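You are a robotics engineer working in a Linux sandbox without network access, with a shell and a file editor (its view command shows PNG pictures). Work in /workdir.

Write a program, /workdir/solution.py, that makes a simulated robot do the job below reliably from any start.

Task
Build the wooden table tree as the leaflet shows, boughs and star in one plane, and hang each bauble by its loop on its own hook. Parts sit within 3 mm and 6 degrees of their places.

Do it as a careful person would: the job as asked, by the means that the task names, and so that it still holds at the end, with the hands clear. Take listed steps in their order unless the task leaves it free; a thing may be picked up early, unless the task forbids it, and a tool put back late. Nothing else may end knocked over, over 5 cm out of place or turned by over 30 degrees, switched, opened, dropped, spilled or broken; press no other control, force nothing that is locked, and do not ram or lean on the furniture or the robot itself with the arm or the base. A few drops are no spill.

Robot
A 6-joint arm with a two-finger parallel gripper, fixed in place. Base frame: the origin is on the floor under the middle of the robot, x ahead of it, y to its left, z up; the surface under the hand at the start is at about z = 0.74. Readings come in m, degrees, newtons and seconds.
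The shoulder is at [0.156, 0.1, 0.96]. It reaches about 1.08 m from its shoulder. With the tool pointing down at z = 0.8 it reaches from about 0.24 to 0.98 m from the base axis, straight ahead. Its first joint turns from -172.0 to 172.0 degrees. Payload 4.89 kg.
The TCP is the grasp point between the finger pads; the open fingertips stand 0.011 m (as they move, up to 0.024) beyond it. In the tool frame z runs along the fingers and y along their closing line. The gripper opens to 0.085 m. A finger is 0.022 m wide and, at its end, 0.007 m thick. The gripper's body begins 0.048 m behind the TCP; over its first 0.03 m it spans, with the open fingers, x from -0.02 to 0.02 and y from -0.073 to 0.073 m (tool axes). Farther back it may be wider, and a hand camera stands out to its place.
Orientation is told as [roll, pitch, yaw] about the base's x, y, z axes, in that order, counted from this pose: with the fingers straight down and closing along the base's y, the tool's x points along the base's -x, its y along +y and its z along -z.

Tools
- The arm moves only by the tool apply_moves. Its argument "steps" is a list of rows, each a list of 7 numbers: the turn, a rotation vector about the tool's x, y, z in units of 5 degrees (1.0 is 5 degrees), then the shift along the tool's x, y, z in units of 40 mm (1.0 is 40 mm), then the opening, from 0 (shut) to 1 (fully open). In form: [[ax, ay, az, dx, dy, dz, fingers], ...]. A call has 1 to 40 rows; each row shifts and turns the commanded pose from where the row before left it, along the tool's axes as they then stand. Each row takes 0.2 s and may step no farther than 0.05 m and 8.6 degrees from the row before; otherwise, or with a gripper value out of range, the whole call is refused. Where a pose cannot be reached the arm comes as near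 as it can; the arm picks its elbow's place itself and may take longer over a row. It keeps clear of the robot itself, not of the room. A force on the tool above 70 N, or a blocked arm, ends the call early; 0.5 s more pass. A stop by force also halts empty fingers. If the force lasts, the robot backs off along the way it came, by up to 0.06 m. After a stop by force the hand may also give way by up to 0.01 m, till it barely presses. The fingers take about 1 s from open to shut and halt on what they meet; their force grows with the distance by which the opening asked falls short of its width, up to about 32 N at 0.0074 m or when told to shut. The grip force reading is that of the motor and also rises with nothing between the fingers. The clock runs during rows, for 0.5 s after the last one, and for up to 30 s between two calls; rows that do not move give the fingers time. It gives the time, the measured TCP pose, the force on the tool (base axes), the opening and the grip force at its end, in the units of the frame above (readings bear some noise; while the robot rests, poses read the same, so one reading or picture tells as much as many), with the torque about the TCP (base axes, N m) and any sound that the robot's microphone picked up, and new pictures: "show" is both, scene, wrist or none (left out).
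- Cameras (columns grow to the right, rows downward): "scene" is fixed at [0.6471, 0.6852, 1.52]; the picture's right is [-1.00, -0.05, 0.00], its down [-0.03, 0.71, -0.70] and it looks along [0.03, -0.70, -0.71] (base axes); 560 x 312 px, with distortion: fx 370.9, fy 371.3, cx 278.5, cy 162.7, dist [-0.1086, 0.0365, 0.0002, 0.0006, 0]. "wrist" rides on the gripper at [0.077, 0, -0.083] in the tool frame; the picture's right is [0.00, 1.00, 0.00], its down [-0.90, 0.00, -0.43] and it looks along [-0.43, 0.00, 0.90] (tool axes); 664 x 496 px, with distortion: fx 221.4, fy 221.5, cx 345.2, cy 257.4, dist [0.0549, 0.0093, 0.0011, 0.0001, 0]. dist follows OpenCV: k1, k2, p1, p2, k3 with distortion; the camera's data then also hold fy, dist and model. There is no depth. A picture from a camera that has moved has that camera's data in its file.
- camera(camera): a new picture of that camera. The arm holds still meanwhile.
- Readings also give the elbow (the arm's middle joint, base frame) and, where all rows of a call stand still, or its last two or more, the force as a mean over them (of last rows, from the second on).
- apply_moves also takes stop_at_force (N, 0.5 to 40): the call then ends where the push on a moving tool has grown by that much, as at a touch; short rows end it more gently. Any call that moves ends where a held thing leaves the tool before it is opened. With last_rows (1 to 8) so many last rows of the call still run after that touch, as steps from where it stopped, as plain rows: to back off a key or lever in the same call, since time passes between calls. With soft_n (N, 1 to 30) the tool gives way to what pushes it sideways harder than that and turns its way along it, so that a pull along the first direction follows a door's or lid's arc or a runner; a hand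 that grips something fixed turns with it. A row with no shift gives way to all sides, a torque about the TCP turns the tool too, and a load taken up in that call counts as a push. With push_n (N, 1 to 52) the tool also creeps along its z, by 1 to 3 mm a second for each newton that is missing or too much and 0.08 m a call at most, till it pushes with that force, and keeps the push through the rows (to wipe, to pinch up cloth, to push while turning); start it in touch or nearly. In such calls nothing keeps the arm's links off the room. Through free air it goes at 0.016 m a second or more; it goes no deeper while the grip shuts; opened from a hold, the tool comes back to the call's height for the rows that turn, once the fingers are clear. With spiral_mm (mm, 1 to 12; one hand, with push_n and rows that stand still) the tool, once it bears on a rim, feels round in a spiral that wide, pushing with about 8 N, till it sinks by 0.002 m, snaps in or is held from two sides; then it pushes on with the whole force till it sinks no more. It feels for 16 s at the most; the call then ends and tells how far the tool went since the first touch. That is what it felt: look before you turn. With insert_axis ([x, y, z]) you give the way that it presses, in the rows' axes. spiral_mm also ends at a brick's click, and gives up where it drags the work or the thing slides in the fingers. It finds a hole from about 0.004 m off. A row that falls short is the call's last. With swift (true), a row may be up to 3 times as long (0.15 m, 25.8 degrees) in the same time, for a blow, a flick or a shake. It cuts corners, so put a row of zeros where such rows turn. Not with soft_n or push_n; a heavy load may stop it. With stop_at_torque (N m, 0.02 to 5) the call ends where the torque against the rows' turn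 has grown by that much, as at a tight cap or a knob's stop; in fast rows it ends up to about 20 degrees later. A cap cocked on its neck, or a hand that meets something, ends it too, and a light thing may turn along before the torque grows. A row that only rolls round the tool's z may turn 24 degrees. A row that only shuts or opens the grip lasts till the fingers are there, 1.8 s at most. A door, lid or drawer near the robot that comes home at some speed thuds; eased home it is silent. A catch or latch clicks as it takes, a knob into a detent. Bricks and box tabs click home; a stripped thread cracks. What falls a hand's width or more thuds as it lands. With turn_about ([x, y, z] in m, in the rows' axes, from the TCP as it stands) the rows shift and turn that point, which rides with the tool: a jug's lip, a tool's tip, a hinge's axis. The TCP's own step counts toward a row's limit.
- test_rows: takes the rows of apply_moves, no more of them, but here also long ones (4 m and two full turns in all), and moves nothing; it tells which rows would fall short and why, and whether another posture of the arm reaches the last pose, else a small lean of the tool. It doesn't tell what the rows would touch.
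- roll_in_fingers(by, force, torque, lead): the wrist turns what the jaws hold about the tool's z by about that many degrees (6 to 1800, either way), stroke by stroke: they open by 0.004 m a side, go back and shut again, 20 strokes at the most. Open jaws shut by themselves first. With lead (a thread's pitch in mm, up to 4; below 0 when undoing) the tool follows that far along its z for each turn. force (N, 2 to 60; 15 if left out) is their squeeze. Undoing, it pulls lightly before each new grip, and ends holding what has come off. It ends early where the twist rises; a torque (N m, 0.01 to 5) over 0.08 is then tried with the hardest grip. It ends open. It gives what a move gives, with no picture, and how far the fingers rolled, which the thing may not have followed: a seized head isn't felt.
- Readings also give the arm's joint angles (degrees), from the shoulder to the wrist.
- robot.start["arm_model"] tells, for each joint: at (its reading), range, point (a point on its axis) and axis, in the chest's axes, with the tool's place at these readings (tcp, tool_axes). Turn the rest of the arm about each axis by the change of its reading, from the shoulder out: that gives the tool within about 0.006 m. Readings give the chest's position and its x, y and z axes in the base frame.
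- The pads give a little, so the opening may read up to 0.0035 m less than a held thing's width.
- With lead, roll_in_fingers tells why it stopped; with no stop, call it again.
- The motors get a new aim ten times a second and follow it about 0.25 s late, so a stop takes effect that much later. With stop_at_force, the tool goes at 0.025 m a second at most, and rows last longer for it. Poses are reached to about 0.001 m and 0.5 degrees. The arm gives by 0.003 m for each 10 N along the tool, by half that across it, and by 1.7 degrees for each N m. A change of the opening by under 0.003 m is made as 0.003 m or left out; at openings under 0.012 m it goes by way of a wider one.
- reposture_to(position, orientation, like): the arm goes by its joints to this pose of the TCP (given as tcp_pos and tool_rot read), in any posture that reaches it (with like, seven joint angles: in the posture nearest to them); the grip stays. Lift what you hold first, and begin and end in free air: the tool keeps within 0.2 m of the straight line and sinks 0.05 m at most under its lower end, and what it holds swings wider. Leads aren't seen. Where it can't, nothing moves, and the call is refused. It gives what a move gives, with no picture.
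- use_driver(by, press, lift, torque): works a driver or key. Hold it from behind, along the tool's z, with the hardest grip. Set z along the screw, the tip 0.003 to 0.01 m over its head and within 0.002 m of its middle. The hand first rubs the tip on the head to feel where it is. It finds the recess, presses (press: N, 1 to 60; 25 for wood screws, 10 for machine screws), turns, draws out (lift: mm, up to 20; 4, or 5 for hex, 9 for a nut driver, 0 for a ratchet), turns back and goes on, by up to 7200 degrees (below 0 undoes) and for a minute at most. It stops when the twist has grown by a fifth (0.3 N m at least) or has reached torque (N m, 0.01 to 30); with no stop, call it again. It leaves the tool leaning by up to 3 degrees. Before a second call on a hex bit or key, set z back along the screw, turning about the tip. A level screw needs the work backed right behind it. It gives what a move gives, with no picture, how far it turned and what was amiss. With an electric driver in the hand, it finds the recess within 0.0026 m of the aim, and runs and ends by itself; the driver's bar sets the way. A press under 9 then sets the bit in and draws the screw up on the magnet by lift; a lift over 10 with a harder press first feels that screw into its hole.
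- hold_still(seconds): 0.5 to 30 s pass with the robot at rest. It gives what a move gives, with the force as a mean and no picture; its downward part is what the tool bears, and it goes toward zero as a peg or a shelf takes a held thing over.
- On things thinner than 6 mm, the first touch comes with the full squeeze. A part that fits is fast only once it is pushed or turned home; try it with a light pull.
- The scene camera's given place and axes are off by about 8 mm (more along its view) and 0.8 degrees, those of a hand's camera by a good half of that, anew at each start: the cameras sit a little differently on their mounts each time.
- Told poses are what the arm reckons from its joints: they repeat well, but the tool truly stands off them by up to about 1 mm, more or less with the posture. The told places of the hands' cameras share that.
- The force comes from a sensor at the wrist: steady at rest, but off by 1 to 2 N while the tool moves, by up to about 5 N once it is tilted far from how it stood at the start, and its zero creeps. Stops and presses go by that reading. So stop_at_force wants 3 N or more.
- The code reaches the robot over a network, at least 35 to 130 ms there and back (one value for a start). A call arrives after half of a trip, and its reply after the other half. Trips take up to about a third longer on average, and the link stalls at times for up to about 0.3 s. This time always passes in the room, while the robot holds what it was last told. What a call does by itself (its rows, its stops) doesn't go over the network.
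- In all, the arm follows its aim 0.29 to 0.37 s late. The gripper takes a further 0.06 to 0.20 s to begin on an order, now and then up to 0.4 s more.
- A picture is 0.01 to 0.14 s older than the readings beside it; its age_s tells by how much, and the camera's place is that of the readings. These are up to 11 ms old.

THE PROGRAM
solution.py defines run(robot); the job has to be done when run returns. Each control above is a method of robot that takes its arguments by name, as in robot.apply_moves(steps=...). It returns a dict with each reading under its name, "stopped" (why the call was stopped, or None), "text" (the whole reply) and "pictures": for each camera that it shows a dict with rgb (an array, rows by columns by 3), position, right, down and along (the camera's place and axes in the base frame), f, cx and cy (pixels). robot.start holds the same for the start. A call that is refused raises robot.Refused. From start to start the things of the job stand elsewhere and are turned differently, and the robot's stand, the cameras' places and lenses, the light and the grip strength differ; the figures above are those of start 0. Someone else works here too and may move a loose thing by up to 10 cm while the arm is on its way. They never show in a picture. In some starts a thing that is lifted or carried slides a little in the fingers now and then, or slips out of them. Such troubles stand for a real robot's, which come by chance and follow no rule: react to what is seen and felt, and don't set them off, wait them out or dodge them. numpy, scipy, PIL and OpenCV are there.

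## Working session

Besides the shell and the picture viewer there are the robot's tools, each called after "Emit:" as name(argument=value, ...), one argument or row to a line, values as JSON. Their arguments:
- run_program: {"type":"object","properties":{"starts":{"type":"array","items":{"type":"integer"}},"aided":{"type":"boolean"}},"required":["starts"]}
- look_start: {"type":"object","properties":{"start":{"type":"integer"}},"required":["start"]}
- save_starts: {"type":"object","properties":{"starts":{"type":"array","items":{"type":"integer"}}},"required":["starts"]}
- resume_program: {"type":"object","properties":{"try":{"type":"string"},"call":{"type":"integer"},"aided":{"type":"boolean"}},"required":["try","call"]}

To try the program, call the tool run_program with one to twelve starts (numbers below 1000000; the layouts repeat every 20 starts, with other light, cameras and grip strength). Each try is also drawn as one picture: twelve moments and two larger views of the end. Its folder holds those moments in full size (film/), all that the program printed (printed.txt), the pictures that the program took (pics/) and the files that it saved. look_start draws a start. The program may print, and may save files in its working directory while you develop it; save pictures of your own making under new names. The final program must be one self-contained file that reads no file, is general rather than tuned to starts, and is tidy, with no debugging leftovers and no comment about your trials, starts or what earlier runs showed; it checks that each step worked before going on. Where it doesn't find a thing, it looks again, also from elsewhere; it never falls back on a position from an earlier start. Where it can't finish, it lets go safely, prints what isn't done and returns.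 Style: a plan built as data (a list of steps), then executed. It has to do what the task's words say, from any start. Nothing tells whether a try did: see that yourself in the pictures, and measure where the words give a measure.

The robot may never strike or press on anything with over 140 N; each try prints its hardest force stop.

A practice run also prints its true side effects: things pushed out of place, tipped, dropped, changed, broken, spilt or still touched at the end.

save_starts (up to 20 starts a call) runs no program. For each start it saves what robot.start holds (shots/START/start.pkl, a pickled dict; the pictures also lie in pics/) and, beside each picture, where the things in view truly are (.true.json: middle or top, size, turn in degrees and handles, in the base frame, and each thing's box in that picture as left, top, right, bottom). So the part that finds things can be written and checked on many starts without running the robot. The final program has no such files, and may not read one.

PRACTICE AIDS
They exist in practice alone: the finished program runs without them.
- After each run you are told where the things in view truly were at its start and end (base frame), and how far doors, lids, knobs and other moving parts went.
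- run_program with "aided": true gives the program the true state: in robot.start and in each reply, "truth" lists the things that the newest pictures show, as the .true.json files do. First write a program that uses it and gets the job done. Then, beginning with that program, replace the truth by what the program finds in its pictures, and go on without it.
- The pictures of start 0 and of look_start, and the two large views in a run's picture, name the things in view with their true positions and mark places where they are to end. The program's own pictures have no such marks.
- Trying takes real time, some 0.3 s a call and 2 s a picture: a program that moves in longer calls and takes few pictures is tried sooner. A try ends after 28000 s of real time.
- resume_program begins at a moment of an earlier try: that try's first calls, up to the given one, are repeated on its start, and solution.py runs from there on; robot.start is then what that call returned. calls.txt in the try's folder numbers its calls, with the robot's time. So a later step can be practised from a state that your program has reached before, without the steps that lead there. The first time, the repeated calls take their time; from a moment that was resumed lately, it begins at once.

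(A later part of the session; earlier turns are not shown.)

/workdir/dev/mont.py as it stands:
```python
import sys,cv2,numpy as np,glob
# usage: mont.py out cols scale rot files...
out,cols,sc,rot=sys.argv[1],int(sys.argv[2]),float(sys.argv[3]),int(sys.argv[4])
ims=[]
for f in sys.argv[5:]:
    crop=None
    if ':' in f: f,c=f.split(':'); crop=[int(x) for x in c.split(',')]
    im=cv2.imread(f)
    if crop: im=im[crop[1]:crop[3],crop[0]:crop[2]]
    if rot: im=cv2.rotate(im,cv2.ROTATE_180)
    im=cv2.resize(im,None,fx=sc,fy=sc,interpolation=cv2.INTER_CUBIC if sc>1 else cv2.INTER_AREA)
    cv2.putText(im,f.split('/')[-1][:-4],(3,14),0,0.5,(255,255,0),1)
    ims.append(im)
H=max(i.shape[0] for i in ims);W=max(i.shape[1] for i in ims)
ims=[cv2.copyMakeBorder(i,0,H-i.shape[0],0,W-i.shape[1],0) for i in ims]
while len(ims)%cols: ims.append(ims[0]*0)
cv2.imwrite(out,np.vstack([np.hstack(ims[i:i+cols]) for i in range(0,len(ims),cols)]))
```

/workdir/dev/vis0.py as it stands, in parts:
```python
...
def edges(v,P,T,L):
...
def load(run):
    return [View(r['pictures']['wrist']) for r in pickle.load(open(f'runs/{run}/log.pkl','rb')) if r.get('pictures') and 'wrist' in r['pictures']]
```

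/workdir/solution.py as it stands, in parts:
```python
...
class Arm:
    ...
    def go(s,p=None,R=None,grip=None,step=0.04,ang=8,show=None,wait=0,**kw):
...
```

View /workdir/v/a.png

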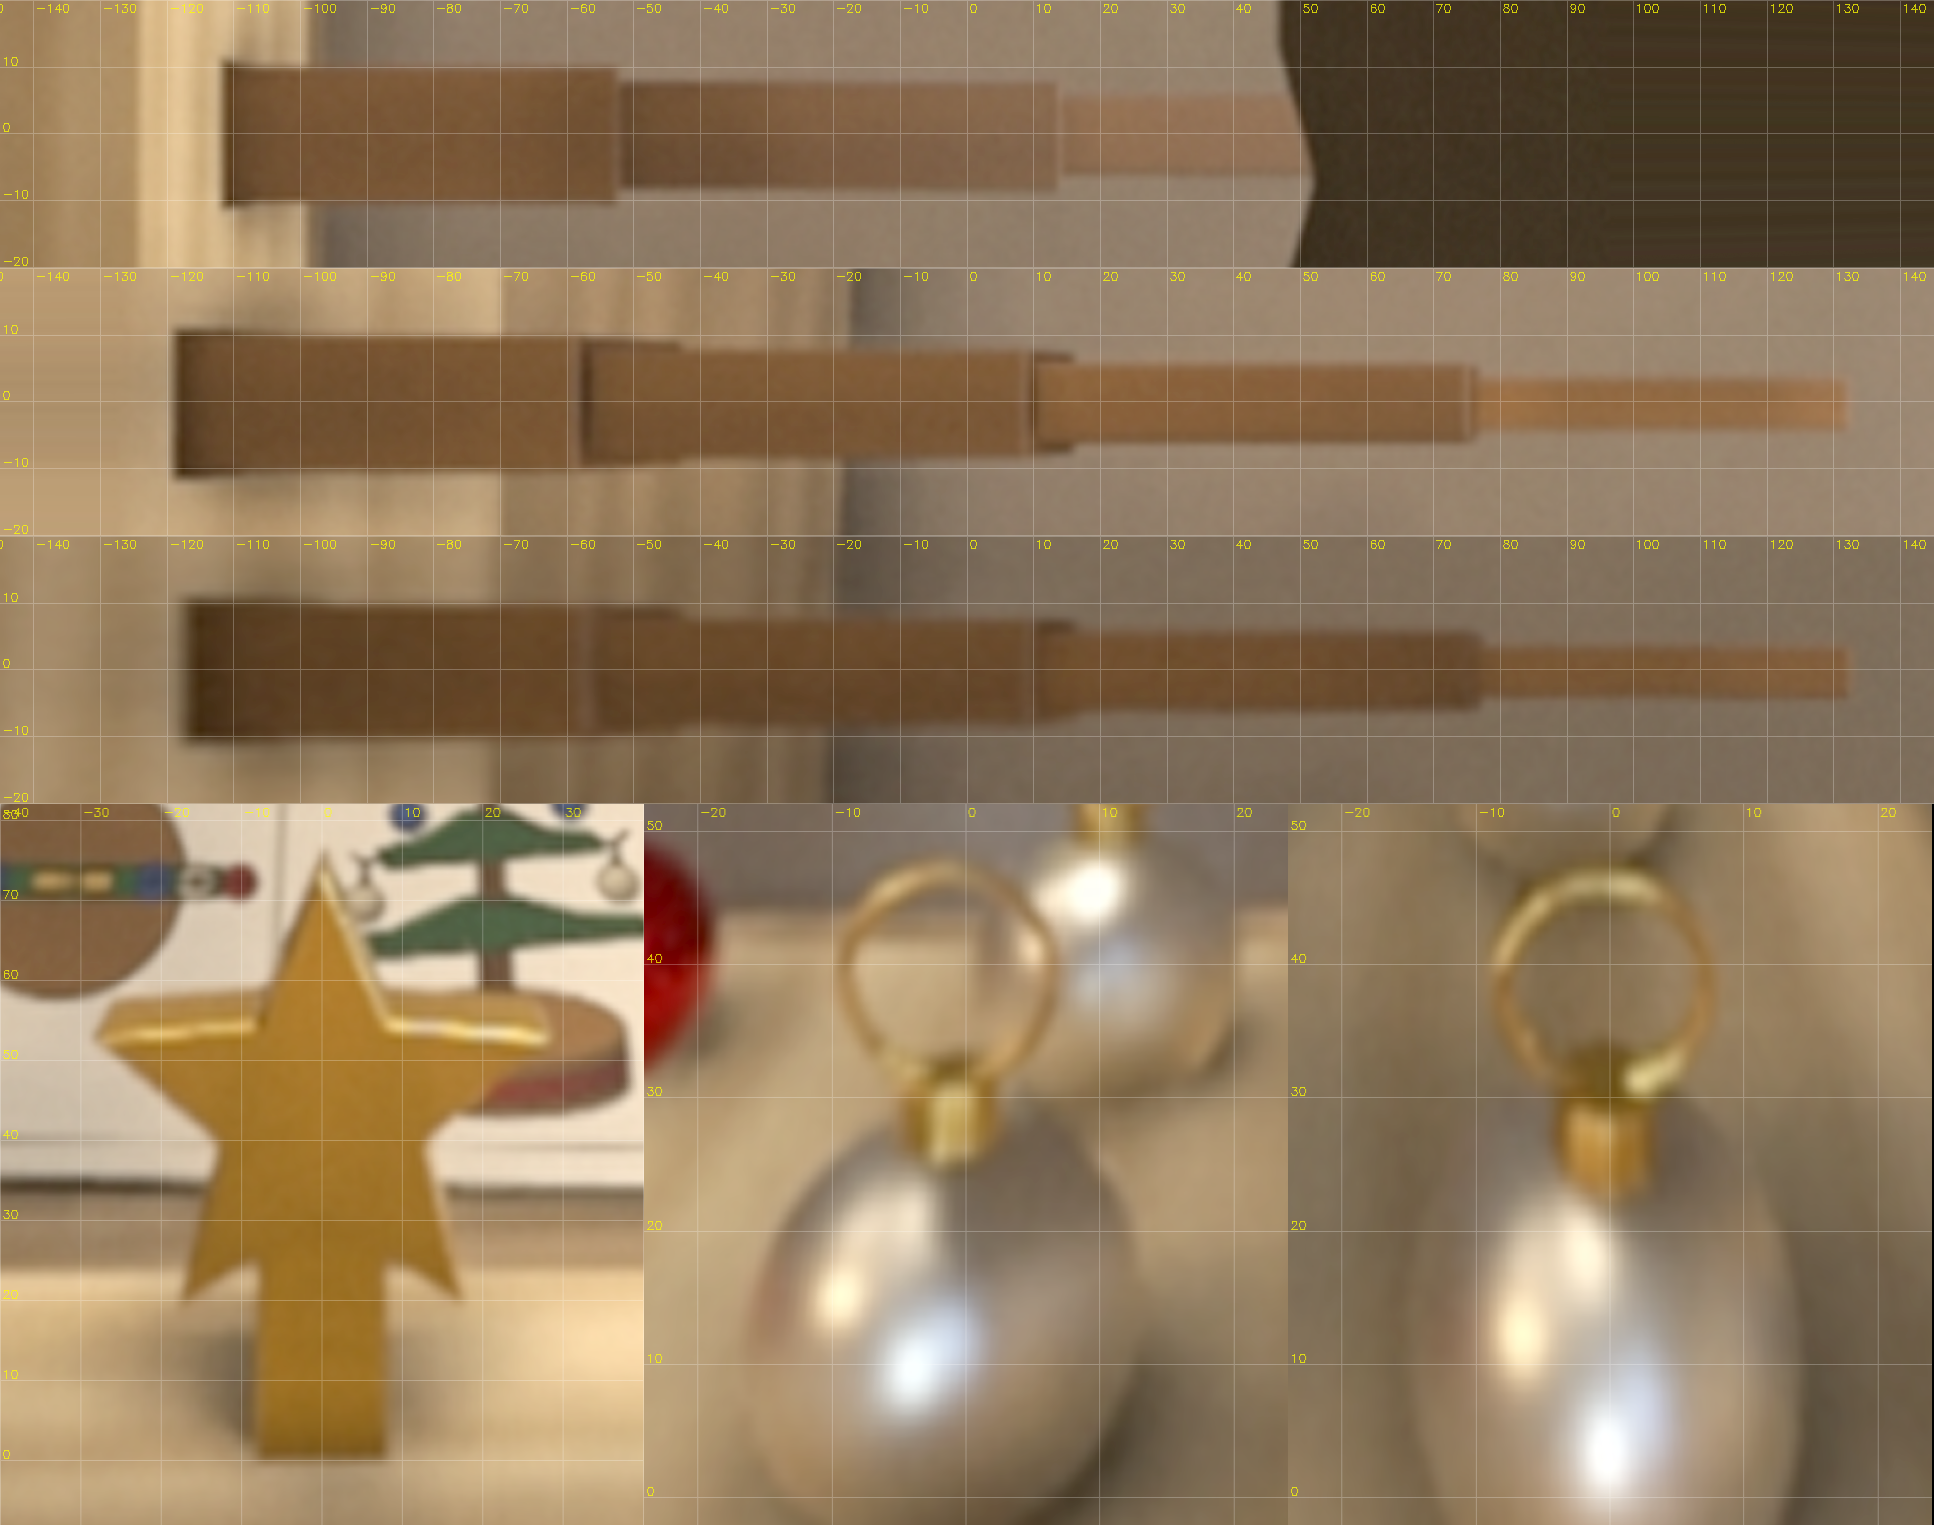

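```bash
cd /workdir; mkdir -p src
cat > src/a_geometry.py <<'EOF'
"""Builds the wooden table tree and hangs its baubles.

Every part is measured with the hand camera just before it is taken, again in the fingers, and once
more after it has been let go. Lengths are in metres and angles in degrees; a pose is a 4 x 4 matrix.
"""
import copy
import itertools
import math

import cv2
import numpy as np
from scipy.optimize import least_squares
from scipy.spatial import ConvexHull, cKDTree
from scipy.spatial.transform import Rotation

MM = 0.001
TABLE = 0.74
X, Y, Z = np.eye(3)


class Trouble(Exception):
    """A step did not work out."""


# ---------------------------------------------------------------- poses

def pose(place=(0, 0, 0), turn=(0, 0, 0)):
    """The pose at a place, turned by a rotation vector."""
    T = np.eye(4)
    T[:3, :3] = cv2.Rodrigues(np.radians(np.array(turn, float)))[0]
    T[:3, 3] = place
    return T


def upright(place, yaw):
    return pose(place, (0, 0, yaw))


def tool_pose(place, yaw, lean=0.0):
    """The hand pointing down and leaning ahead along yaw; its camera is behind, looking that way."""
    return upright(place, yaw) @ pose(turn=(0, 180 - lean, 0))


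def inverse(T):
    return np.linalg.inv(T)


def carry(T, points):
    return np.asarray(points, float) @ T[:3, :3].T + T[:3, 3]


def shifted(T, by):
    T = T.copy()
    T[:3, 3] += by
    return T


def turn_of(T):
    return Rotation.from_matrix(T[:3, :3]).as_rotvec(degrees=True)


def yaw_of(T):
    return math.degrees(math.atan2(T[1, 0], T[0, 0]))


def tilt_of(T):
    return math.degrees(math.acos(np.clip(T[2, 2], -1, 1)))


def heading(yaw):
    return np.array([math.cos(math.radians(yaw)), math.sin(math.radians(yaw)), 0.0])


def wrap(angle, period=360.0):
    return (angle + period / 2) % period - period / 2


def norm(v):
    return np.linalg.norm(v, axis=-1)


def unit(v):
    return v / np.maximum(norm(v), 1e-12)[..., None]


def apart(A, B):
    """Distance and angle between two poses."""
    return norm(A[:3, 3] - B[:3, 3]), norm(turn_of(inverse(A) @ B))


def between(A, B, share):
    T = A @ pose(turn=turn_of(inverse(A) @ B) * share)
    T[:3, 3] = A[:3, 3] + (B[:3, 3] - A[:3, 3]) * share
    return T

EOF
cat > src/b_shapes.py <<'EOF'

# ---------------------------------------------------------------- the parts' shapes
# A part's origin is the middle of its underside (a bauble's: of its ball), z is up, x is lengthwise.

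class Shape:
    """Convex solids that hide what is behind them, and points along the edges and wires one can see."""

    def __init__(self):
        self.solids, self.corners = [], []
        self.points, self.tangents = np.zeros((0, 3)), np.zeros((0, 3))
        self.radii, self.lines = np.zeros(0), np.zeros(0, int)

    def solid(self, corners):
        corners = np.array(corners, float) * MM
        self.corners.append(corners)
        self.solids.append(np.unique(ConvexHull(corners).equations.round(7), axis=0))
        return self

    def marks(self, points, tangents, radius=0.0):
        self.lines = np.r_[self.lines, np.full(len(points), len(self.points))]
        self.points = np.r_[self.points, points * MM]
        self.tangents = np.r_[self.tangents, unit(tangents)]
        self.radii = np.r_[self.radii, np.full(len(points), radius * MM)]
        return self

    def line(self, *corners, radius=0.0, spacing=2.0):
        for a, b in zip(np.array(corners[:-1], float), np.array(corners[1:], float)):
            count = max(2, round(norm(b - a) / spacing))
            shares = (np.arange(count)[:, None] + 1) / (count + 1)
            self.marks(a + shares * (b - a), np.tile(b - a, (count, 1)), radius)
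        return self

    def square(self, width, z, depth=None, spacing=2.0):
        x, y = width / 2, (depth or width) / 2
        return self.line((x, y, z), (-x, y, z), (-x, -y, z), (x, -y, z), (x, y, z), spacing=spacing)

    def box(self, width, depth, low, high, spacing=2.0):
        feet = list(itertools.product((-width / 2, width / 2), (-depth / 2, depth / 2)))
        for x, y in feet:
            self.line((x, y, low), (x, y, high), spacing=spacing)
        self.square(width, high, depth, spacing)
        return self.solid([(x, y, z) for x, y in feet for z in (low, high)])

    def slab(self, outline, pieces, thickness, creases):
        """An outline in x and z, cut from a plank; pieces list the corners of its convex parts."""
        sides = (-thickness / 2, thickness / 2)
        for y in sides:
            self.line(*[(x, y, z) for x, z in outline + outline[:1]])
        for i in creases:
            self.line(*[(outline[i][0], y, outline[i][1]) for y in sides])
        for piece in pieces:
            self.solid([(outline[i][0], y, outline[i][1]) for i in piece for y in sides])
        return self

    def hides(self, points, eye):
        """Which of these points are out of sight from the eye, all in the shape's own frame."""
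        hidden = np.zeros(len(points), bool)
        for planes in self.solids:
            out = points @ planes[:, :3].T + planes[:, 3] + 0.05 * MM
            rate = (eye - points) @ planes[:, :3].T
            cut = -out / np.where(np.abs(rate) < 1e-12, 1e-12, rate)
            enter = np.where(rate < 0, cut, 0).max(1)
            leave = np.where(rate >= 0, cut, 1).min(1)
            hidden |= np.maximum(enter, 0) < np.minimum(leave, 1)
        return hidden


FOOT_RADIUS, FOOT_HEIGHT, FOOT_FLOOR = 85 * MM, 36 * MM, 6 * MM
TRUNK_STEPS = ((20, 0, 81), (16, 81, 146), (12, 146, 211), (8, 211, 266))  # width, from, to in mm
TRUNK_HEIGHT, HOLDER_HEIGHT, HOLDER_FLOOR = 266 * MM, 30 * MM, 5 * MM
BOUGH_HEIGHT, BOUGH_WIDTH = 34 * MM, 24 * MM
HOOK = ((0, 7.0), (13, 3.5), (23, 10.5))  # root, dip and tip in mm: out from the bough's end, and up
BOARD_HEIGHT, BALL_RADIUS, BALL_SUNK = 26 * MM, 14 * MM, 4 * MM
LOOP_HEIGHT, LOOP_RADIUS = 24.8 * MM, 7.5 * MM


def circle(radius, count, first=0.0, last=360.0):
    angles = np.radians(np.linspace(first, last, count, endpoint=False))
    return radius * np.c_[np.cos(angles), np.sin(angles)]


def foot_shape():
    rim = circle(FOOT_RADIUS / MM, 24)
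    return Shape().square(20.3, 36, spacing=1.5).solid([(x, y, z) for x, y in rim for z in (0, 36)])


def trunk_shape():
    shape = Shape()
    for width, low, high in TRUNK_STEPS:
        shape.box(width, width, low, high, spacing=2.5)
    return shape.square(20, 0)


def bough_shape(half, hole):
    right = [(half, 0), (half, 11), (0.6 * half, 15), (17, 34)]
    outline = right + [(-x, z) for x, z in right[::-1]]
    shape = Shape().slab(outline, [(0, 1, 2, 5, 6, 7), (0, 7, 2, 5), (2, 3, 4, 5)], 24, (0, 1, 3, 4, 6, 7))
    for side in (-1, 1):
        shape.line(*[(side * (half + out), 0, up) for out, up in HOOK], radius=1.2)
    return shape.square(hole, 34, spacing=1.5)


def star_shape():
    tips, notches = circle(30, 5, 90, 450), circle(13.5, 5, 126, 486)
    ring = [(x, z + 43) for pair in zip(tips, notches) for x, z in pair]
    outline = ring[:5] + [(-8, 24.8), (-8, 0), (8, 0), (8, 24.8)] + ring[6:]
    pieces = [(12, 0, 1, 5, 8), (1, 2, 3, 11), (10, 11, 12, 2), (3, 4, 5, 11, 1), (8, 9, 10, 2, 12), (5, 6, 7, 8, 12, 1)]
    return Shape().slab(outline, pieces, 14, (0, 2, 4, 6, 7, 9, 11))


def bauble_shape():
    """The loop stands in the plane of y and z."""
    loop = circle(LOOP_RADIUS / MM, 30, -55, 245)
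    ball = [(x * math.cos(t), y * math.cos(t), 14 * math.sin(t))
            for x, y in circle(14, 10) for t in np.radians([-80, -50, -17, 17, 50, 80])]
    flat = np.zeros(len(loop))
    return Shape().solid(ball).marks(np.c_[flat, loop] + (0, 0, LOOP_HEIGHT / MM),
                                     np.c_[flat, -loop[:, 1], loop[:, 0]], radius=0.7)


def finger_reach(gap):
    """How far the fingertips stand beyond the TCP at an opening."""
    return (math.sqrt(57.0 ** 2 - (gap / MM / 2 - 5) ** 2) - 32) * MM


def hand_shape(gap):
    """The gripper in the tool frame, a little stouter than it is."""
    shape, pad, tip = Shape(), gap / MM / 2, finger_reach(gap) / MM
    for side in (-1, 1):
        shape.solid([(x, side * y, z) for x in (-12, 12) for y, z in
                     ((pad - 0.5, tip + 1), (pad + 9, tip + 1), (pad + 14, tip - 38), (pad - 0.5, tip - 38))])
        shape.solid([(x, side * y, z) for x in (-20, 20) for y, z in
                     ((pad - 0.5, tip - 38), (pad + 34, tip - 44), (75, -80), (5, -80))])
    shape.solid(list(itertools.product((-21, 21), (-40, 40), (-70, -46))))
    return shape.solid(list(itertools.product((-40, 40), (-45, 45), (-150, -62))))


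FOOT, TRUNK, STAR, BAUBLE = foot_shape(), trunk_shape(), star_shape(), bauble_shape()
HOLDER = Shape().box(80, 80, 0, 30, spacing=4)
BOARD = Shape().box(116, 250, 0, 26, spacing=6)

EOF
cat > src/c_vision.py <<'EOF'

# ---------------------------------------------------------------- pictures, and fitting shapes to them

class View:
    """A picture with its camera; mount is the correction to the camera's told pose."""

    def __init__(self, picture, mount=None, tool=None, gap=None):
        self.image = picture["rgb"].astype(np.float32)
        self.size = np.array(self.image.shape[1::-1])
        u, _, vt = np.linalg.svd(np.array([picture[axis] for axis in ("right", "down", "along")], float).T)
        self.told = pose(picture["position"])
        self.told[:3, :3] = u @ vt
        self.camera = self.told if mount is None else self.told @ mount
        self.focal = np.array([picture["f"], picture.get("fy", picture["f"])], float)
        self.middle = np.array([picture["cx"], picture["cy"]], float)
        self.lens = np.array(picture.get("dist", np.zeros(5)), float)
        self.tool = tool
        self.blockers = [] if tool is None else [(hand_shape(gap), tool)]

    @property
    def eye(self):
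        return self.camera[:3, 3]

    def behind(self, *blockers):
        """This view with more (shape, pose) pairs in the way."""
        view = copy.copy(self)
        view.blockers = self.blockers + list(blockers)
        return view

    def project(self, points):
        q = (np.asarray(points, float) - self.eye) @ self.camera[:3, :3]
        x, y = np.moveaxis(np.clip(q[..., :2] / np.maximum(q[..., 2:], 1e-6), -2, 2), -1, 0)
        k1, k2, p1, p2, k3 = self.lens
        r = x * x + y * y
        gain = 1 + r * (k1 + r * (k2 + r * k3))
        bent = [x * gain + 2 * p1 * x * y + p2 * (r + 2 * x * x), y * gain + p1 * (r + 2 * y * y) + 2 * p2 * x * y]
        return np.stack(bent, -1) * self.focal + self.middle

    def rays(self, pixels):
        matrix = np.array([[self.focal[0], 0, self.middle[0]], [0, self.focal[1], self.middle[1]], [0, 0, 1]])
        flat = cv2.undistortPointsIter(np.asarray(pixels, float).reshape(-1, 1, 2), matrix, self.lens,
                                       None, None, (3, 30, 1e-7)).reshape(-1, 2)
        return unit(np.c_[flat, np.ones(len(flat))] @ self.camera[:3, :3].T)

    def at_height(self, pixels, z):
        rays = self.rays(pixels)
        return self.eye + rays * ((z - self.eye[2]) / np.minimum(rays[:, 2], -1e-3))[:, None]

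    def frames(self, points, border=4):
        pixels = self.project(points)
        ahead = (np.asarray(points) - self.eye) @ self.camera[:3, 2] > 0.01
        return ahead & np.all((pixels >= border) & (pixels <= self.size - 1 - border), -1)

    def sees(self, points):
        seen = self.frames(points)
        for shape, T in self.blockers:
            back = inverse(T)
            seen[seen] = ~shape.hides(carry(back, points[seen]), carry(back, self.eye))
        return seen

    def colours(self, pixels, image=None, how=cv2.INTER_CUBIC):
        """The colours at an array of pixels, rows by columns by 2."""
        grid = np.clip(pixels, -10, 5000).astype(np.float32)
        return cv2.remap(self.image if image is None else image, grid[..., 0], grid[..., 1], how,
                         borderMode=cv2.BORDER_REPLICATE)


def marks_in_sight(view, shape, T):
    """The shape's marks that the view shows clear of each other: indices, pixels, normals and weights."""
    points = carry(T, shape.points)
    index = np.flatnonzero(view.sees(points) & ~shape.hides(shape.points, carry(inverse(T), view.eye)))
    pixels = view.project(points[index])
    along = view.project(points[index] + shape.tangents[index] @ T[:3, :3].T * MM) - pixels
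    normals = unit(along[:, ::-1] * (1, -1))
    keep = norm(along) > 0.15
    if len(index) > 1:
        i, j = cKDTree(pixels).query_pairs(5.0, output_type="ndarray").T
        gap = np.abs(np.sum((pixels[i] - pixels[j]) * normals[i], 1))
        crowded = ((shape.lines[index[i]] != shape.lines[index[j]]) & (gap > 0.6) & (gap < 2.6)
                   & (np.abs(np.sum(normals[i] * normals[j], 1)) > 0.9))
        keep[i[crowded]] = keep[j[crowded]] = False
    return index[keep], pixels[keep], normals[keep], np.minimum(norm(along)[keep], 1.0)


def find_edges(view, pixels, normals, widths, reach):
    """Looks across each mark for a colour step, or a wire of that half width: offsets and strengths."""
    offsets = np.arange(-reach - 0.5, reach + 0.51, 0.5)
    spots = pixels[:, None] + offsets[None, :, None] * normals[:, None]
    along = normals[:, None, ::-1] * (1, -1)

    def band(across):
        centre = spots + across[:, None, None] * normals[:, None]
        return sum(view.colours(centre + k * along) for k in (-1, 0, 1)) / 3

    wire = widths > 0
    half = np.where(wire, widths + 1.3, 0.6)
    left, right = band(-half), band(half)
    strength = norm(right - left)
    if wire.any():
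        core = (band(widths * 0.5) + band(-widths * 0.5)) / 2
        ridge = np.sqrt(np.maximum(np.sum((core - left) * (core - right), 2), 0))
        strength[wire] = ridge[wire]
    middle = strength[:, 1:-1]
    peaks = (middle >= strength[:, :-2]) & (middle >= strength[:, 2:])
    merit = peaks * np.sqrt(middle) * np.exp(-0.5 * (offsets[1:-1] / reach) ** 2)
    rows, best = np.arange(len(pixels)), merit.argmax(1) + 1
    a, b, c = (strength[rows, best + k] for k in (-1, 0, 1))
    fine = np.clip(0.5 * (a - c) / np.minimum(a - 2 * b + c, -1e-6), -1, 1)
    return offsets[best] + 0.5 * fine, np.where(merit.max(1) > 0, b, 0)


class Fit:
    """A fitted pose, the share of marks that the pictures bear out, and the doubt left in mm and degrees."""

    def __init__(self, T, support=0.0, doubt=None):
        self.pose, self.support = T, support
        self.doubt = np.full(6, np.inf) if doubt is None else doubt


def matches(view, shape, T, reach):
    """Marks of the shape, where the view shows them, the normals there, weights, and whether each is distinct."""
    index, pixels, normals, weights = marks_in_sight(view, shape, T)
    if len(index) == 0:
        return None
    widths = shape.radii[index] * view.focal[0] / norm(carry(T, shape.points[index]) - view.eye)
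    offsets, strength = find_edges(view, pixels, normals, widths, reach)
    trust = weights * strength ** 2 / (strength ** 2 + 12.0 ** 2) * np.where(widths > 0, 0.3, 1.0)
    return shape.points[index], pixels + offsets[:, None] * normals, normals, trust, weights, strength > 5


def fit(shape, T, views, slack, reaches=(6, 4, 3, 2, 2), pivot=(0, 0, 0)):
    """Moves a pose till the shape's marks lie on the pictures' edges.

    slack tells how far it may be off: mm along and degrees about the shape's axes through the pivot.
    """
    slack = np.array(slack, float)
    free = np.flatnonzero(slack)
    there, back = T @ pose(pivot), pose(-np.array(pivot, float))

    def moved(x):
        step = np.zeros(6)
        step[free] = x
        return there @ pose(step[:3] * MM, step[3:]) @ back

    def misses(x):
        now = moved(x)
        return np.concatenate([np.sum((view.project(carry(now, m[0])) - m[1]) * m[2], 1) for view, m in found])

    x = np.zeros(len(free))
    for reach in reaches:
        found = [(view, m) for view in views if (m := matches(view, shape, moved(x), reach))]
        if sum(len(m[0]) for _, m in found) < 8:
            return Fit(T)
        trust, weights, distinct = (np.concatenate([m[k] for _, m in found]) for k in (3, 4, 5))
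        miss = misses(x)
        slopes = np.stack([(misses(x + 0.01 * e) - miss) / 0.01 for e in np.eye(len(free))], 1)
        step = np.zeros(len(free))
        for scale in np.geomspace(reach * 0.6, reach * 0.25, 6):
            weight = trust / (1 + ((miss + slopes @ step) / scale) ** 2) ** 2
            stiffness = slopes.T @ (slopes * weight[:, None]) + np.diag(slack[free] ** -2.0)
            step = -np.linalg.solve(stiffness, slopes.T @ (weight * miss) + x / slack[free] ** 2)
        x = x + step
    doubt = np.zeros(6)
    doubt[free] = np.sqrt(np.diag(np.linalg.inv(stiffness)))
    return Fit(moved(x), np.average(distinct & (np.abs(misses(x)) < 0.8), weights=weights), doubt)

EOF
cat > dev/tools.py <<'EOF'
import sys,pickle,glob,os,json
sys.path.insert(0,'/workdir/dev')
for f in sorted(glob.glob('/workdir/src/*.py')): exec(compile(open(f).read(),f,'exec'),globals())
np.set_printoptions(precision=2,suppress=True,linewidth=180)
def tool_of(r):
    T=pose(r['tcp_pos']); T[:3,:3]=Rotation.from_euler('xyz',r['tool_rot'],degrees=True).as_matrix()@np.diag([-1.,1,-1]); return T
def loadviews(run,mount):
    return [View(r['pictures']['wrist'],mount,tool_of(r),r['finger_gap']) for r in pickle.load(open(f'/workdir/runs/{run}/log.pkl','rb')) if isinstance(r,dict) and r.get('pictures') and 'wrist' in r['pictures']]
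def draw(view,items,sc=3,crop=True,pad=25,size=None,hand=False):
    im=np.ascontiguousarray(view.image.astype(np.uint8)[...,::-1]); im=(255*(im/255.)**0.8).astype(np.uint8)
    im=cv2.resize(im,None,fx=sc,fy=sc,interpolation=cv2.INTER_CUBIC); allp=[]
    for shape,T in items:
        idx,px,n,w=marks_in_sight(view,shape,T); allp.append(px)
        for p in px: cv2.circle(im,tuple(np.round(((p+.5)*sc-.5)*16).astype(int)),16,(255,0,255),-1,cv2.LINE_AA,4)
    if hand:
        s,T=view.blockers[0]
        for c in s.corners:
            P=carry(T,c); P=np.concatenate([a+(b-a)*np.linspace(0,1,12)[:,None] for a in P for b in P]); P=P[(P-view.eye)@view.camera[:3,2]>0.01]
            cv2.polylines(im,[cv2.convexHull((view.project(P)*sc).astype(np.int32))],True,(0,255,255),1)
    if crop and allp and len(np.concatenate(allp)):
        p=np.concatenate(allp); c=(p.min(0)+p.max(0))/2; h=(p.max(0)-p.min(0)).max()/2+pad
        im=cv2.getRectSubPix(im,(int(2*h*sc),int(2*h*sc)),tuple(float(x) for x in c*sc))
    if size: im=cv2.resize(im,(size,int(size*im.shape[0]/im.shape[1])),interpolation=cv2.INTER_AREA)
    return im
def sheet(ims,cols,out='/workdir/v/a.png'):
    H=max(i.shape[0] for i in ims);W=max(i.shape[1] for i in ims)
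    ims=[cv2.copyMakeBorder(i,0,H-i.shape[0],0,W-i.shape[1],0) for i in ims]
    while len(ims)%cols: ims.append(ims[0]*0)
    cv2.imwrite(out,np.vstack([np.hstack(ims[i:i+cols]) for i in range(0,len(ims),cols)]))
def sp(T): return f"{np.round(T[:3,3]*1000,2)} yaw {yaw_of(T):.2f} up {np.round(np.degrees(T[:2,2]),2)}"
EOF
cat > dev/t1.py <<'EOF'
exec(open('dev/tools.py').read())
import time
e=np.load('dev/eye0.npy'); mount=pose(e[:3],np.degrees(e[3:]))
V=loadviews('003_start0',mount); W=loadviews('002_start0',mount); ims=[]
for sh,c,yaw,vs in ((bough_shape(49,8.3),(0.716,0.101),-49,V[12:16]),(bough_shape(81,12.3),(0.799,0.151),-26,V[16:19]),(bough_shape(113,16.3),(0.908,0.205),148,V[19:22])):
    T0=upright((*c,TABLE),yaw); t=time.time()
    f=fit(sh,T0,vs,(5,5,2,2,2,5)); print('all',sp(f.pose),round(f.support,2),f.doubt,round(time.time()-t,2))
    for v in vs:
        g=fit(sh,T0,[v],(5,5,0,0,0,5)); print('   ',sp(g.pose),round(g.support,2),g.doubt)
    ims.append(draw(vs[-1],[(sh,f.pose)],size=480))
T0=upright((0.887,-0.088,0.745),-131); vs=[v.behind((HOLDER,upright((0.887,-0.088,0.74),-131))) for v in V[22:26]]
f=fit(TRUNK,T0,vs,(5,5,2,2,2,10)); print('trunk',sp(f.pose),round(f.support,2),f.doubt)
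for v in vs:
    g=fit(TRUNK,T0,[v],(5,5,0,2,2,10)); print('   ',sp(g.pose),round(g.support,2),g.doubt)
ims+=[draw(v,[(TRUNK,f.pose)],size=480) for v in vs[2:]]
T0=upright((0.521,-0.253,0.766),-133); vs=[W[14],W[15],W[17],V[26],V[29],V[30]]
f=fit(STAR,T0,vs,(5,5,2,2,2,10)); print('star',sp(f.pose),round(f.support,2),f.doubt)
for v in vs:
    g=fit(STAR,T0,[v],(5,5,0,0,0,10)); print('   ',sp(g.pose),round(g.support,2),g.doubt)
ims+=[draw(v,[(STAR,f.pose)],size=480) for v in (vs[1],vs[-1])]
T0=upright((0.454,-0.148,0.776),-133); vs=[W[17],V[30],V[31]]
f=fit(BAUBLE,T0,vs,(5,5,2,0,0,10)); print('bauble',sp(f.pose),round(f.support,2),f.doubt)
ims+=[draw(v,[(BAUBLE,f.pose)],size=480) for v in vs[1:2]]
ims+=[draw(v,[],crop=False,hand=True,size=480,sc=1) for v in (V[26],V[27],V[28])]
sheet(ims,4)
EOF
python3 dev/t1.py
```

```text
all [715.73 101.22 739.82] yaw -48.84 up [ 0.04 -0.13] 0.85 [0.08 0.1  0.1  0.21 0.16 0.11] 0.07
    [715.85 101.13 740.  ] yaw -48.97 up [0. 0.] 0.88 [0.12 0.1  0.   0.   0.   0.21]
    [715.22 101.36 740.  ] yaw -49.01 up [0. 0.] 0.85 [0.16 0.08 0.   0.   0.   0.16]
    [715.74 101.33 740.  ] yaw -49.01 up [0. 0.] 0.77 [0.15 0.09 0.   0.   0.   0.21]
    [715.6  101.15 740.  ] yaw -49.05 up [0. 0.] 0.97 [0.12 0.11 0.   0.   0.   0.2 ]
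all [798.29 151.5  739.8 ] yaw -26.34 up [-0.08  0.09] 0.9 [0.08 0.09 0.09 0.19 0.1  0.06] 0.06
    [798.24 151.26 740.  ] yaw -26.22 up [0. 0.] 0.92 [0.1  0.07 0.   0.   0.   0.09]
    [798.3 151.5 740. ] yaw -26.28 up [0. 0.] 0.89 [0.14 0.06 0.   0.   0.   0.08]
    [798.16 151.59 740.  ] yaw -26.47 up [0. 0.] 0.86 [0.12 0.08 0.   0.   0.   0.1 ]
all [907.73 205.73 739.97] yaw 147.90 up [-0.23  0.03] 0.87 [0.1  0.08 0.08 0.17 0.07 0.05] 0.08
    [907.56 205.71 740.  ] yaw 148.09 up [0. 0.] 0.91 [0.14 0.07 0.   0.   0.   0.06]
    [907.39 205.94 740.  ] yaw 148.03 up [0. 0.] 0.89 [0.17 0.05 0.   0.   0.   0.04]
    [907.56 205.52 740.  ] yaw 148.13 up [0. 0.] 0.85 [0.19 0.08 0.   0.   0.   0.07]
trunk [886.9  -87.53 746.63] yaw -130.19 up [-0.26  0.03] 0.94 [0.2  0.31 0.2  0.12 0.06 0.53]
    [888.03 -88.87 745.  ] yaw -130.12 up [-0.14 -0.01] 0.96 [0.36 2.09 0.   1.08 0.1  1.2 ]
    [886.04 -87.87 745.  ] yaw -133.85 up [ 0.31 -0.21] 0.95 [0.49 2.87 0.   1.45 0.18 1.69]
    [890.71 -87.71 745.  ] yaw -131.03 up [ 1.43 -0.03] 0.93 [1.61 1.93 0.   1.09 0.91 0.84]
    [888.47 -87.53 745.  ] yaw -130.60 up [ 1.7  -0.03] 0.94 [1.37 1.65 0.   0.86 0.71 0.88]
star [ 522.   -253.28  766.45] yaw -135.14 up [-0.62  0.14] 0.6 [0.19 0.18 0.09 0.23 0.2  0.38]
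    [ 520.95 -252.53  766.  ] yaw -133.63 up [0. 0.] 0.89 [0.14 0.13 0.   0.   0.   0.45]
    [ 521.32 -253.25  766.  ] yaw -130.46 up [0. 0.] 0.83 [0.12 0.33 0.   0.   0.   0.84]
    [ 521.38 -254.71  766.  ] yaw -133.68 up [0. 0.] 0.82 [0.54 0.28 0.   0.   0.   0.66]
    [ 520.87 -252.72  766.  ] yaw -131.91 up [0. 0.] 0.86 [0.15 0.24 0.   0.   0.   0.73]
    [ 521.14 -252.92  766.  ] yaw -133.54 up [0. 0.] 0.8 [0.25 0.16 0.   0.   0.   0.62]
    [ 522.59 -254.5   766.  ] yaw -133.18 up [0. 0.] 0.95 [0.2  0.2  0.   0.   0.   0.42]
bauble [ 453.99 -147.05  776.41] yaw -133.46 up [0. 0.] 0.8 [0.49 0.29 0.47 0.   0.   3.35]
```

View /workdir/v/a.png

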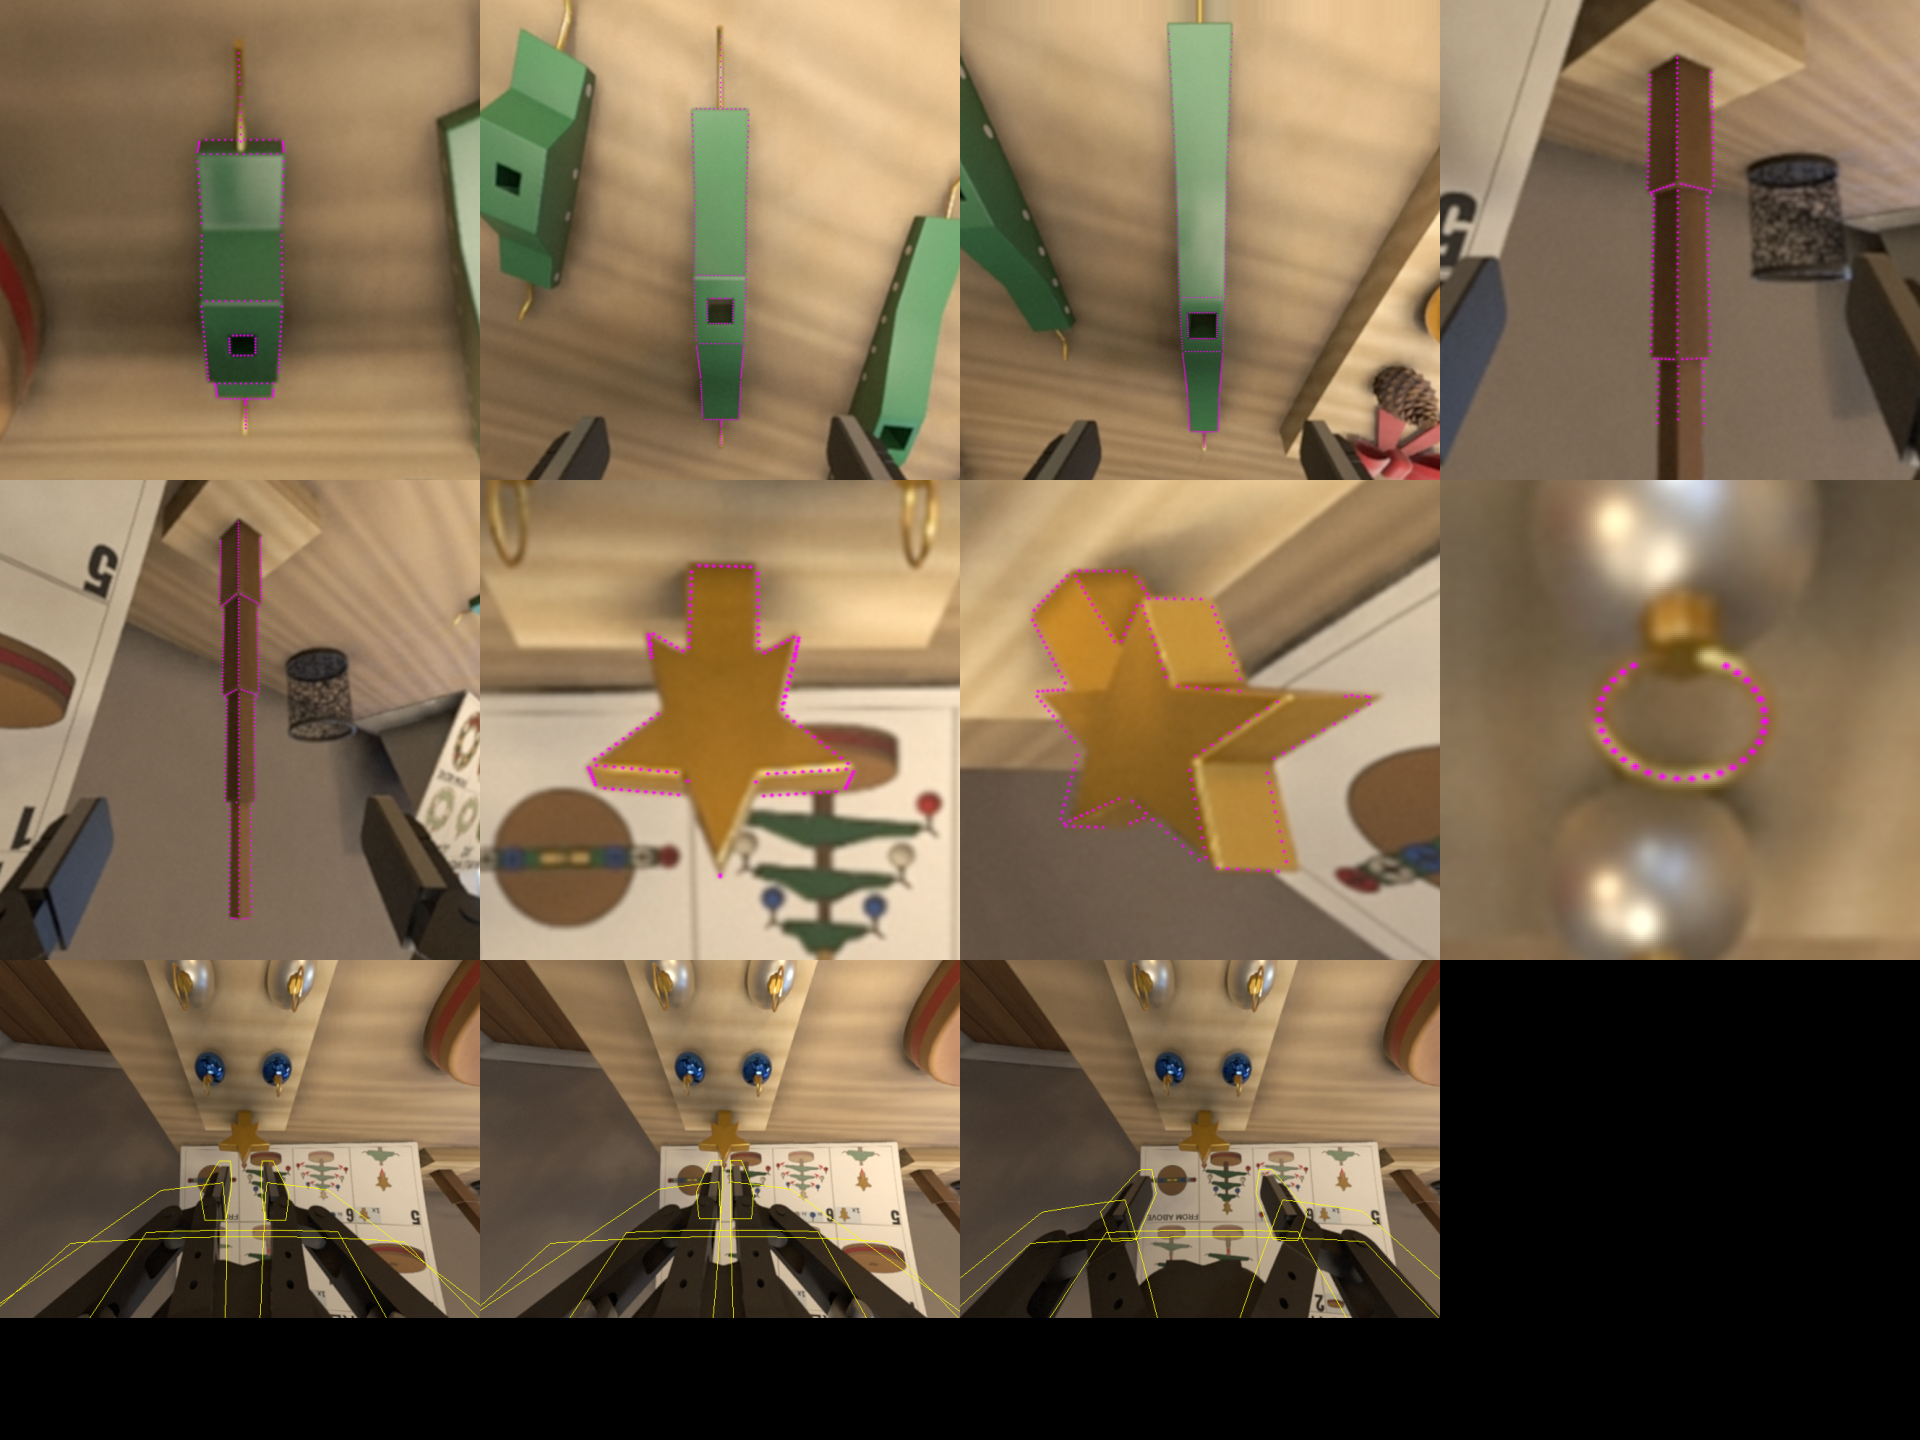

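```bash
cd /workdir; cat > dev/t2.py <<'EOF'
exec(open('dev/tools.py').read())
e=np.load('dev/eye0.npy'); mount=pose(e[:3],np.degrees(e[3:]))
V=loadviews('003_start0',mount); W=loadviews('002_start0',mount)
_line=Shape.line
def fitdims(make,d0,T,views,slack,names):
    d=np.array(d0,float)
    for it in range(6):
        counts=[]
        def rec(self,*c,radius=0.0,spacing=2.0):
            for a,b in zip(np.array(c[:-1],float),np.array(c[1:],float)):
                if mode[0]=='rec': n=max(2,round(norm(b-a)/spacing)); counts.append(n)
                else: n=counts[k[0]]; k[0]+=1
                sh=(np.arange(n)[:,None]+1)/(n+1); self.marks(a+sh*(b-a),np.tile(b-a,(n,1)),radius)
            return self
        mode=['rec']; k=[0]; Shape.line=rec; s=make(d); mode[0]='play'
        T=fit(s,T,views,slack).pose
        F=[]
        for v in views:
            idx,px,n,w=marks_in_sight(v,s,T); m=matches(v,s,T,2); F.append((v,idx,m))
        D=[]
        for i in range(len(d)):
            k[0]=0; D.append((make(d+0.1*np.eye(len(d))[i]).points-s.points)/0.1)
        D=np.array(D); free=np.flatnonzero(slack)
        def res(x):
            st=np.zeros(6); st[free]=x[len(d):]; P=s.points+np.tensordot(x[:len(d)],D,1); TT=T@pose(st[:3]*MM,st[3:])
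            return np.r_[np.concatenate([np.sqrt(m[3])*((v.project(carry(TT,P[idx]))-m[1])*m[2]).sum(1) for v,idx,m in F]),x*0.1]
        x=least_squares(res,np.zeros(len(d)+len(free)),loss='cauchy',f_scale=0.4).x; d=d+x[:len(d)]
    print(dict(zip(names.split(),np.round(d,2).tolist())),sp(T))
def mk(d):
    half,knee,kh,eh,flat,top,w,hole,h0,hx,h1,tx,h2=d
    right=[(half,0),(half,eh),(knee,kh),(flat,top)]; outline=right+[(-x,z) for x,z in right[::-1]]
    s=Shape().slab(outline,[(0,1,2,5,6,7),(2,3,4,5)],w,(0,1,3,4,6,7))
    for side in (-1,1): s.line(*[(side*(half+o),0,u) for o,u in ((0,h0),(hx,h1),(tx,h2))],radius=1.2)
    return s.square(hole,top,spacing=1.5)
for L,h,c,yaw,vs in ((49,8.3,(0.716,0.101),-49,V[12:16]+W[6:8]),(81,12.3,(0.799,0.151),-26,V[16:19]+W[8:9]),(113,16.3,(0.908,0.205),148,V[19:22]+W[9:10])):
    fitdims(mk,(L,.6*L,15,11,17,34,24,h,7,13,3.5,23,10.5),upright((*c,TABLE),yaw),vs,(5,5,0,0,0,5),'half knee kh eh flat top w hole h0 hx h1 tx h2')
def mk(d):
    s=Shape(); z=[0,*d[:4]]
    for i in range(4): s.box(d[4+i],d[4+i],z[i],z[i+1],2.5)
    return s
vs=[v.behind((HOLDER,upright((0.887,-0.088,0.74),-131))) for v in V[22:26]+W[10:13]+[W[3],W[0]]]
fitdims(mk,(81,146,211,266,20,16,12,8),upright((0.887,-0.088,0.745),-131),vs,(5,5,0,2,2,5),'z1 z2 z3 z4 w1 w2 w3 w4')
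def mk(d):
    top,ax,az,n1x,n1z,n2x,n2z,lx,lz,sx,sz,th=d
    left=[(-n1x,n1z),(-ax,az),(-n2x,n2z),(-lx,lz),(-sx,sz),(-sx,0)]
    outline=[(0,top)]+left+[(-x,z) for x,z in left[::-1]]
    pieces = [(12, 0, 1, 5, 8), (1, 2, 3, 11), (10, 11, 12, 2), (3, 4, 5, 11, 1), (8, 9, 10, 2, 12), (5, 6, 7, 8, 12, 1)]
    pieces=[(12,0,1),(1,2,3),(10,11,12),(3,4,5),(8,9,10),(5,6,7,8),(1,3,5,8,10,12)]
    return Shape().slab(outline,pieces,th,(0,2,4,6,7,9,11))
fitdims(mk,(73,28.5,52.3,7.9,53.9,12.8,38.8,17.6,18.7,8,24.8,14),upright((0.521,-0.253,0.766),-133),[W[14],W[15],W[17],W[18],V[26],V[29],V[30]],(5,5,0,0,0,5),'top ax az n1x n1z n2x n2z lx lz sx sz th')
EOF
python3 dev/t2.py
```

```text
{'half': 48.68, 'knee': 29.79, 'kh': 15.2, 'eh': 11.12, 'flat': 16.11, 'top': 34.35, 'w': 23.95, 'hole': 8.37, 'h0': 7.05, 'hx': 13.78, 'h1': 5.28, 'tx': 23.26, 'h2': 9.94} [715.47 101.19 740.  ] yaw -49.00 up [0. 0.]
{'half': 81.37, 'knee': 48.96, 'kh': 14.75, 'eh': 10.58, 'flat': 16.29, 'top': 33.83, 'w': 24.13, 'hole': 12.5, 'h0': 3.59, 'hx': 13.74, 'h1': 5.26, 'tx': 23.79, 'h2': 9.38} [798.35 151.52 740.  ] yaw -26.27 up [0. 0.]
{'half': 113.78, 'knee': 69.01, 'kh': 14.87, 'eh': 10.88, 'flat': 15.18, 'top': 34.34, 'w': 23.96, 'hole': 16.48, 'h0': 4.6, 'hx': 11.02, 'h1': 2.22, 'tx': 22.42, 'h2': 11.46} [907.5  205.79 740.  ] yaw 148.03 up [0. 0.]
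{'z1': 83.27, 'z2': 147.09, 'z3': 210.95, 'z4': 267.21, 'w1': 19.57, 'w2': 15.58, 'w3': 11.52, 'w4': 7.45} [884.73 -86.13 745.  ] yaw -130.69 up [-0.23  0.12]
{'top': 73.47, 'ax': 28.44, 'az': 53.3, 'n1x': 6.96, 'n1z': 54.88, 'n2x': 14.55, 'n2z': 39.64, 'lx': 17.83, 'lz': 19.51, 'sx': 8.3, 'sz': 24.61, 'th': 13.26} [ 521.34 -252.88  766.  ] yaw -132.87 up [0. 0.]
```

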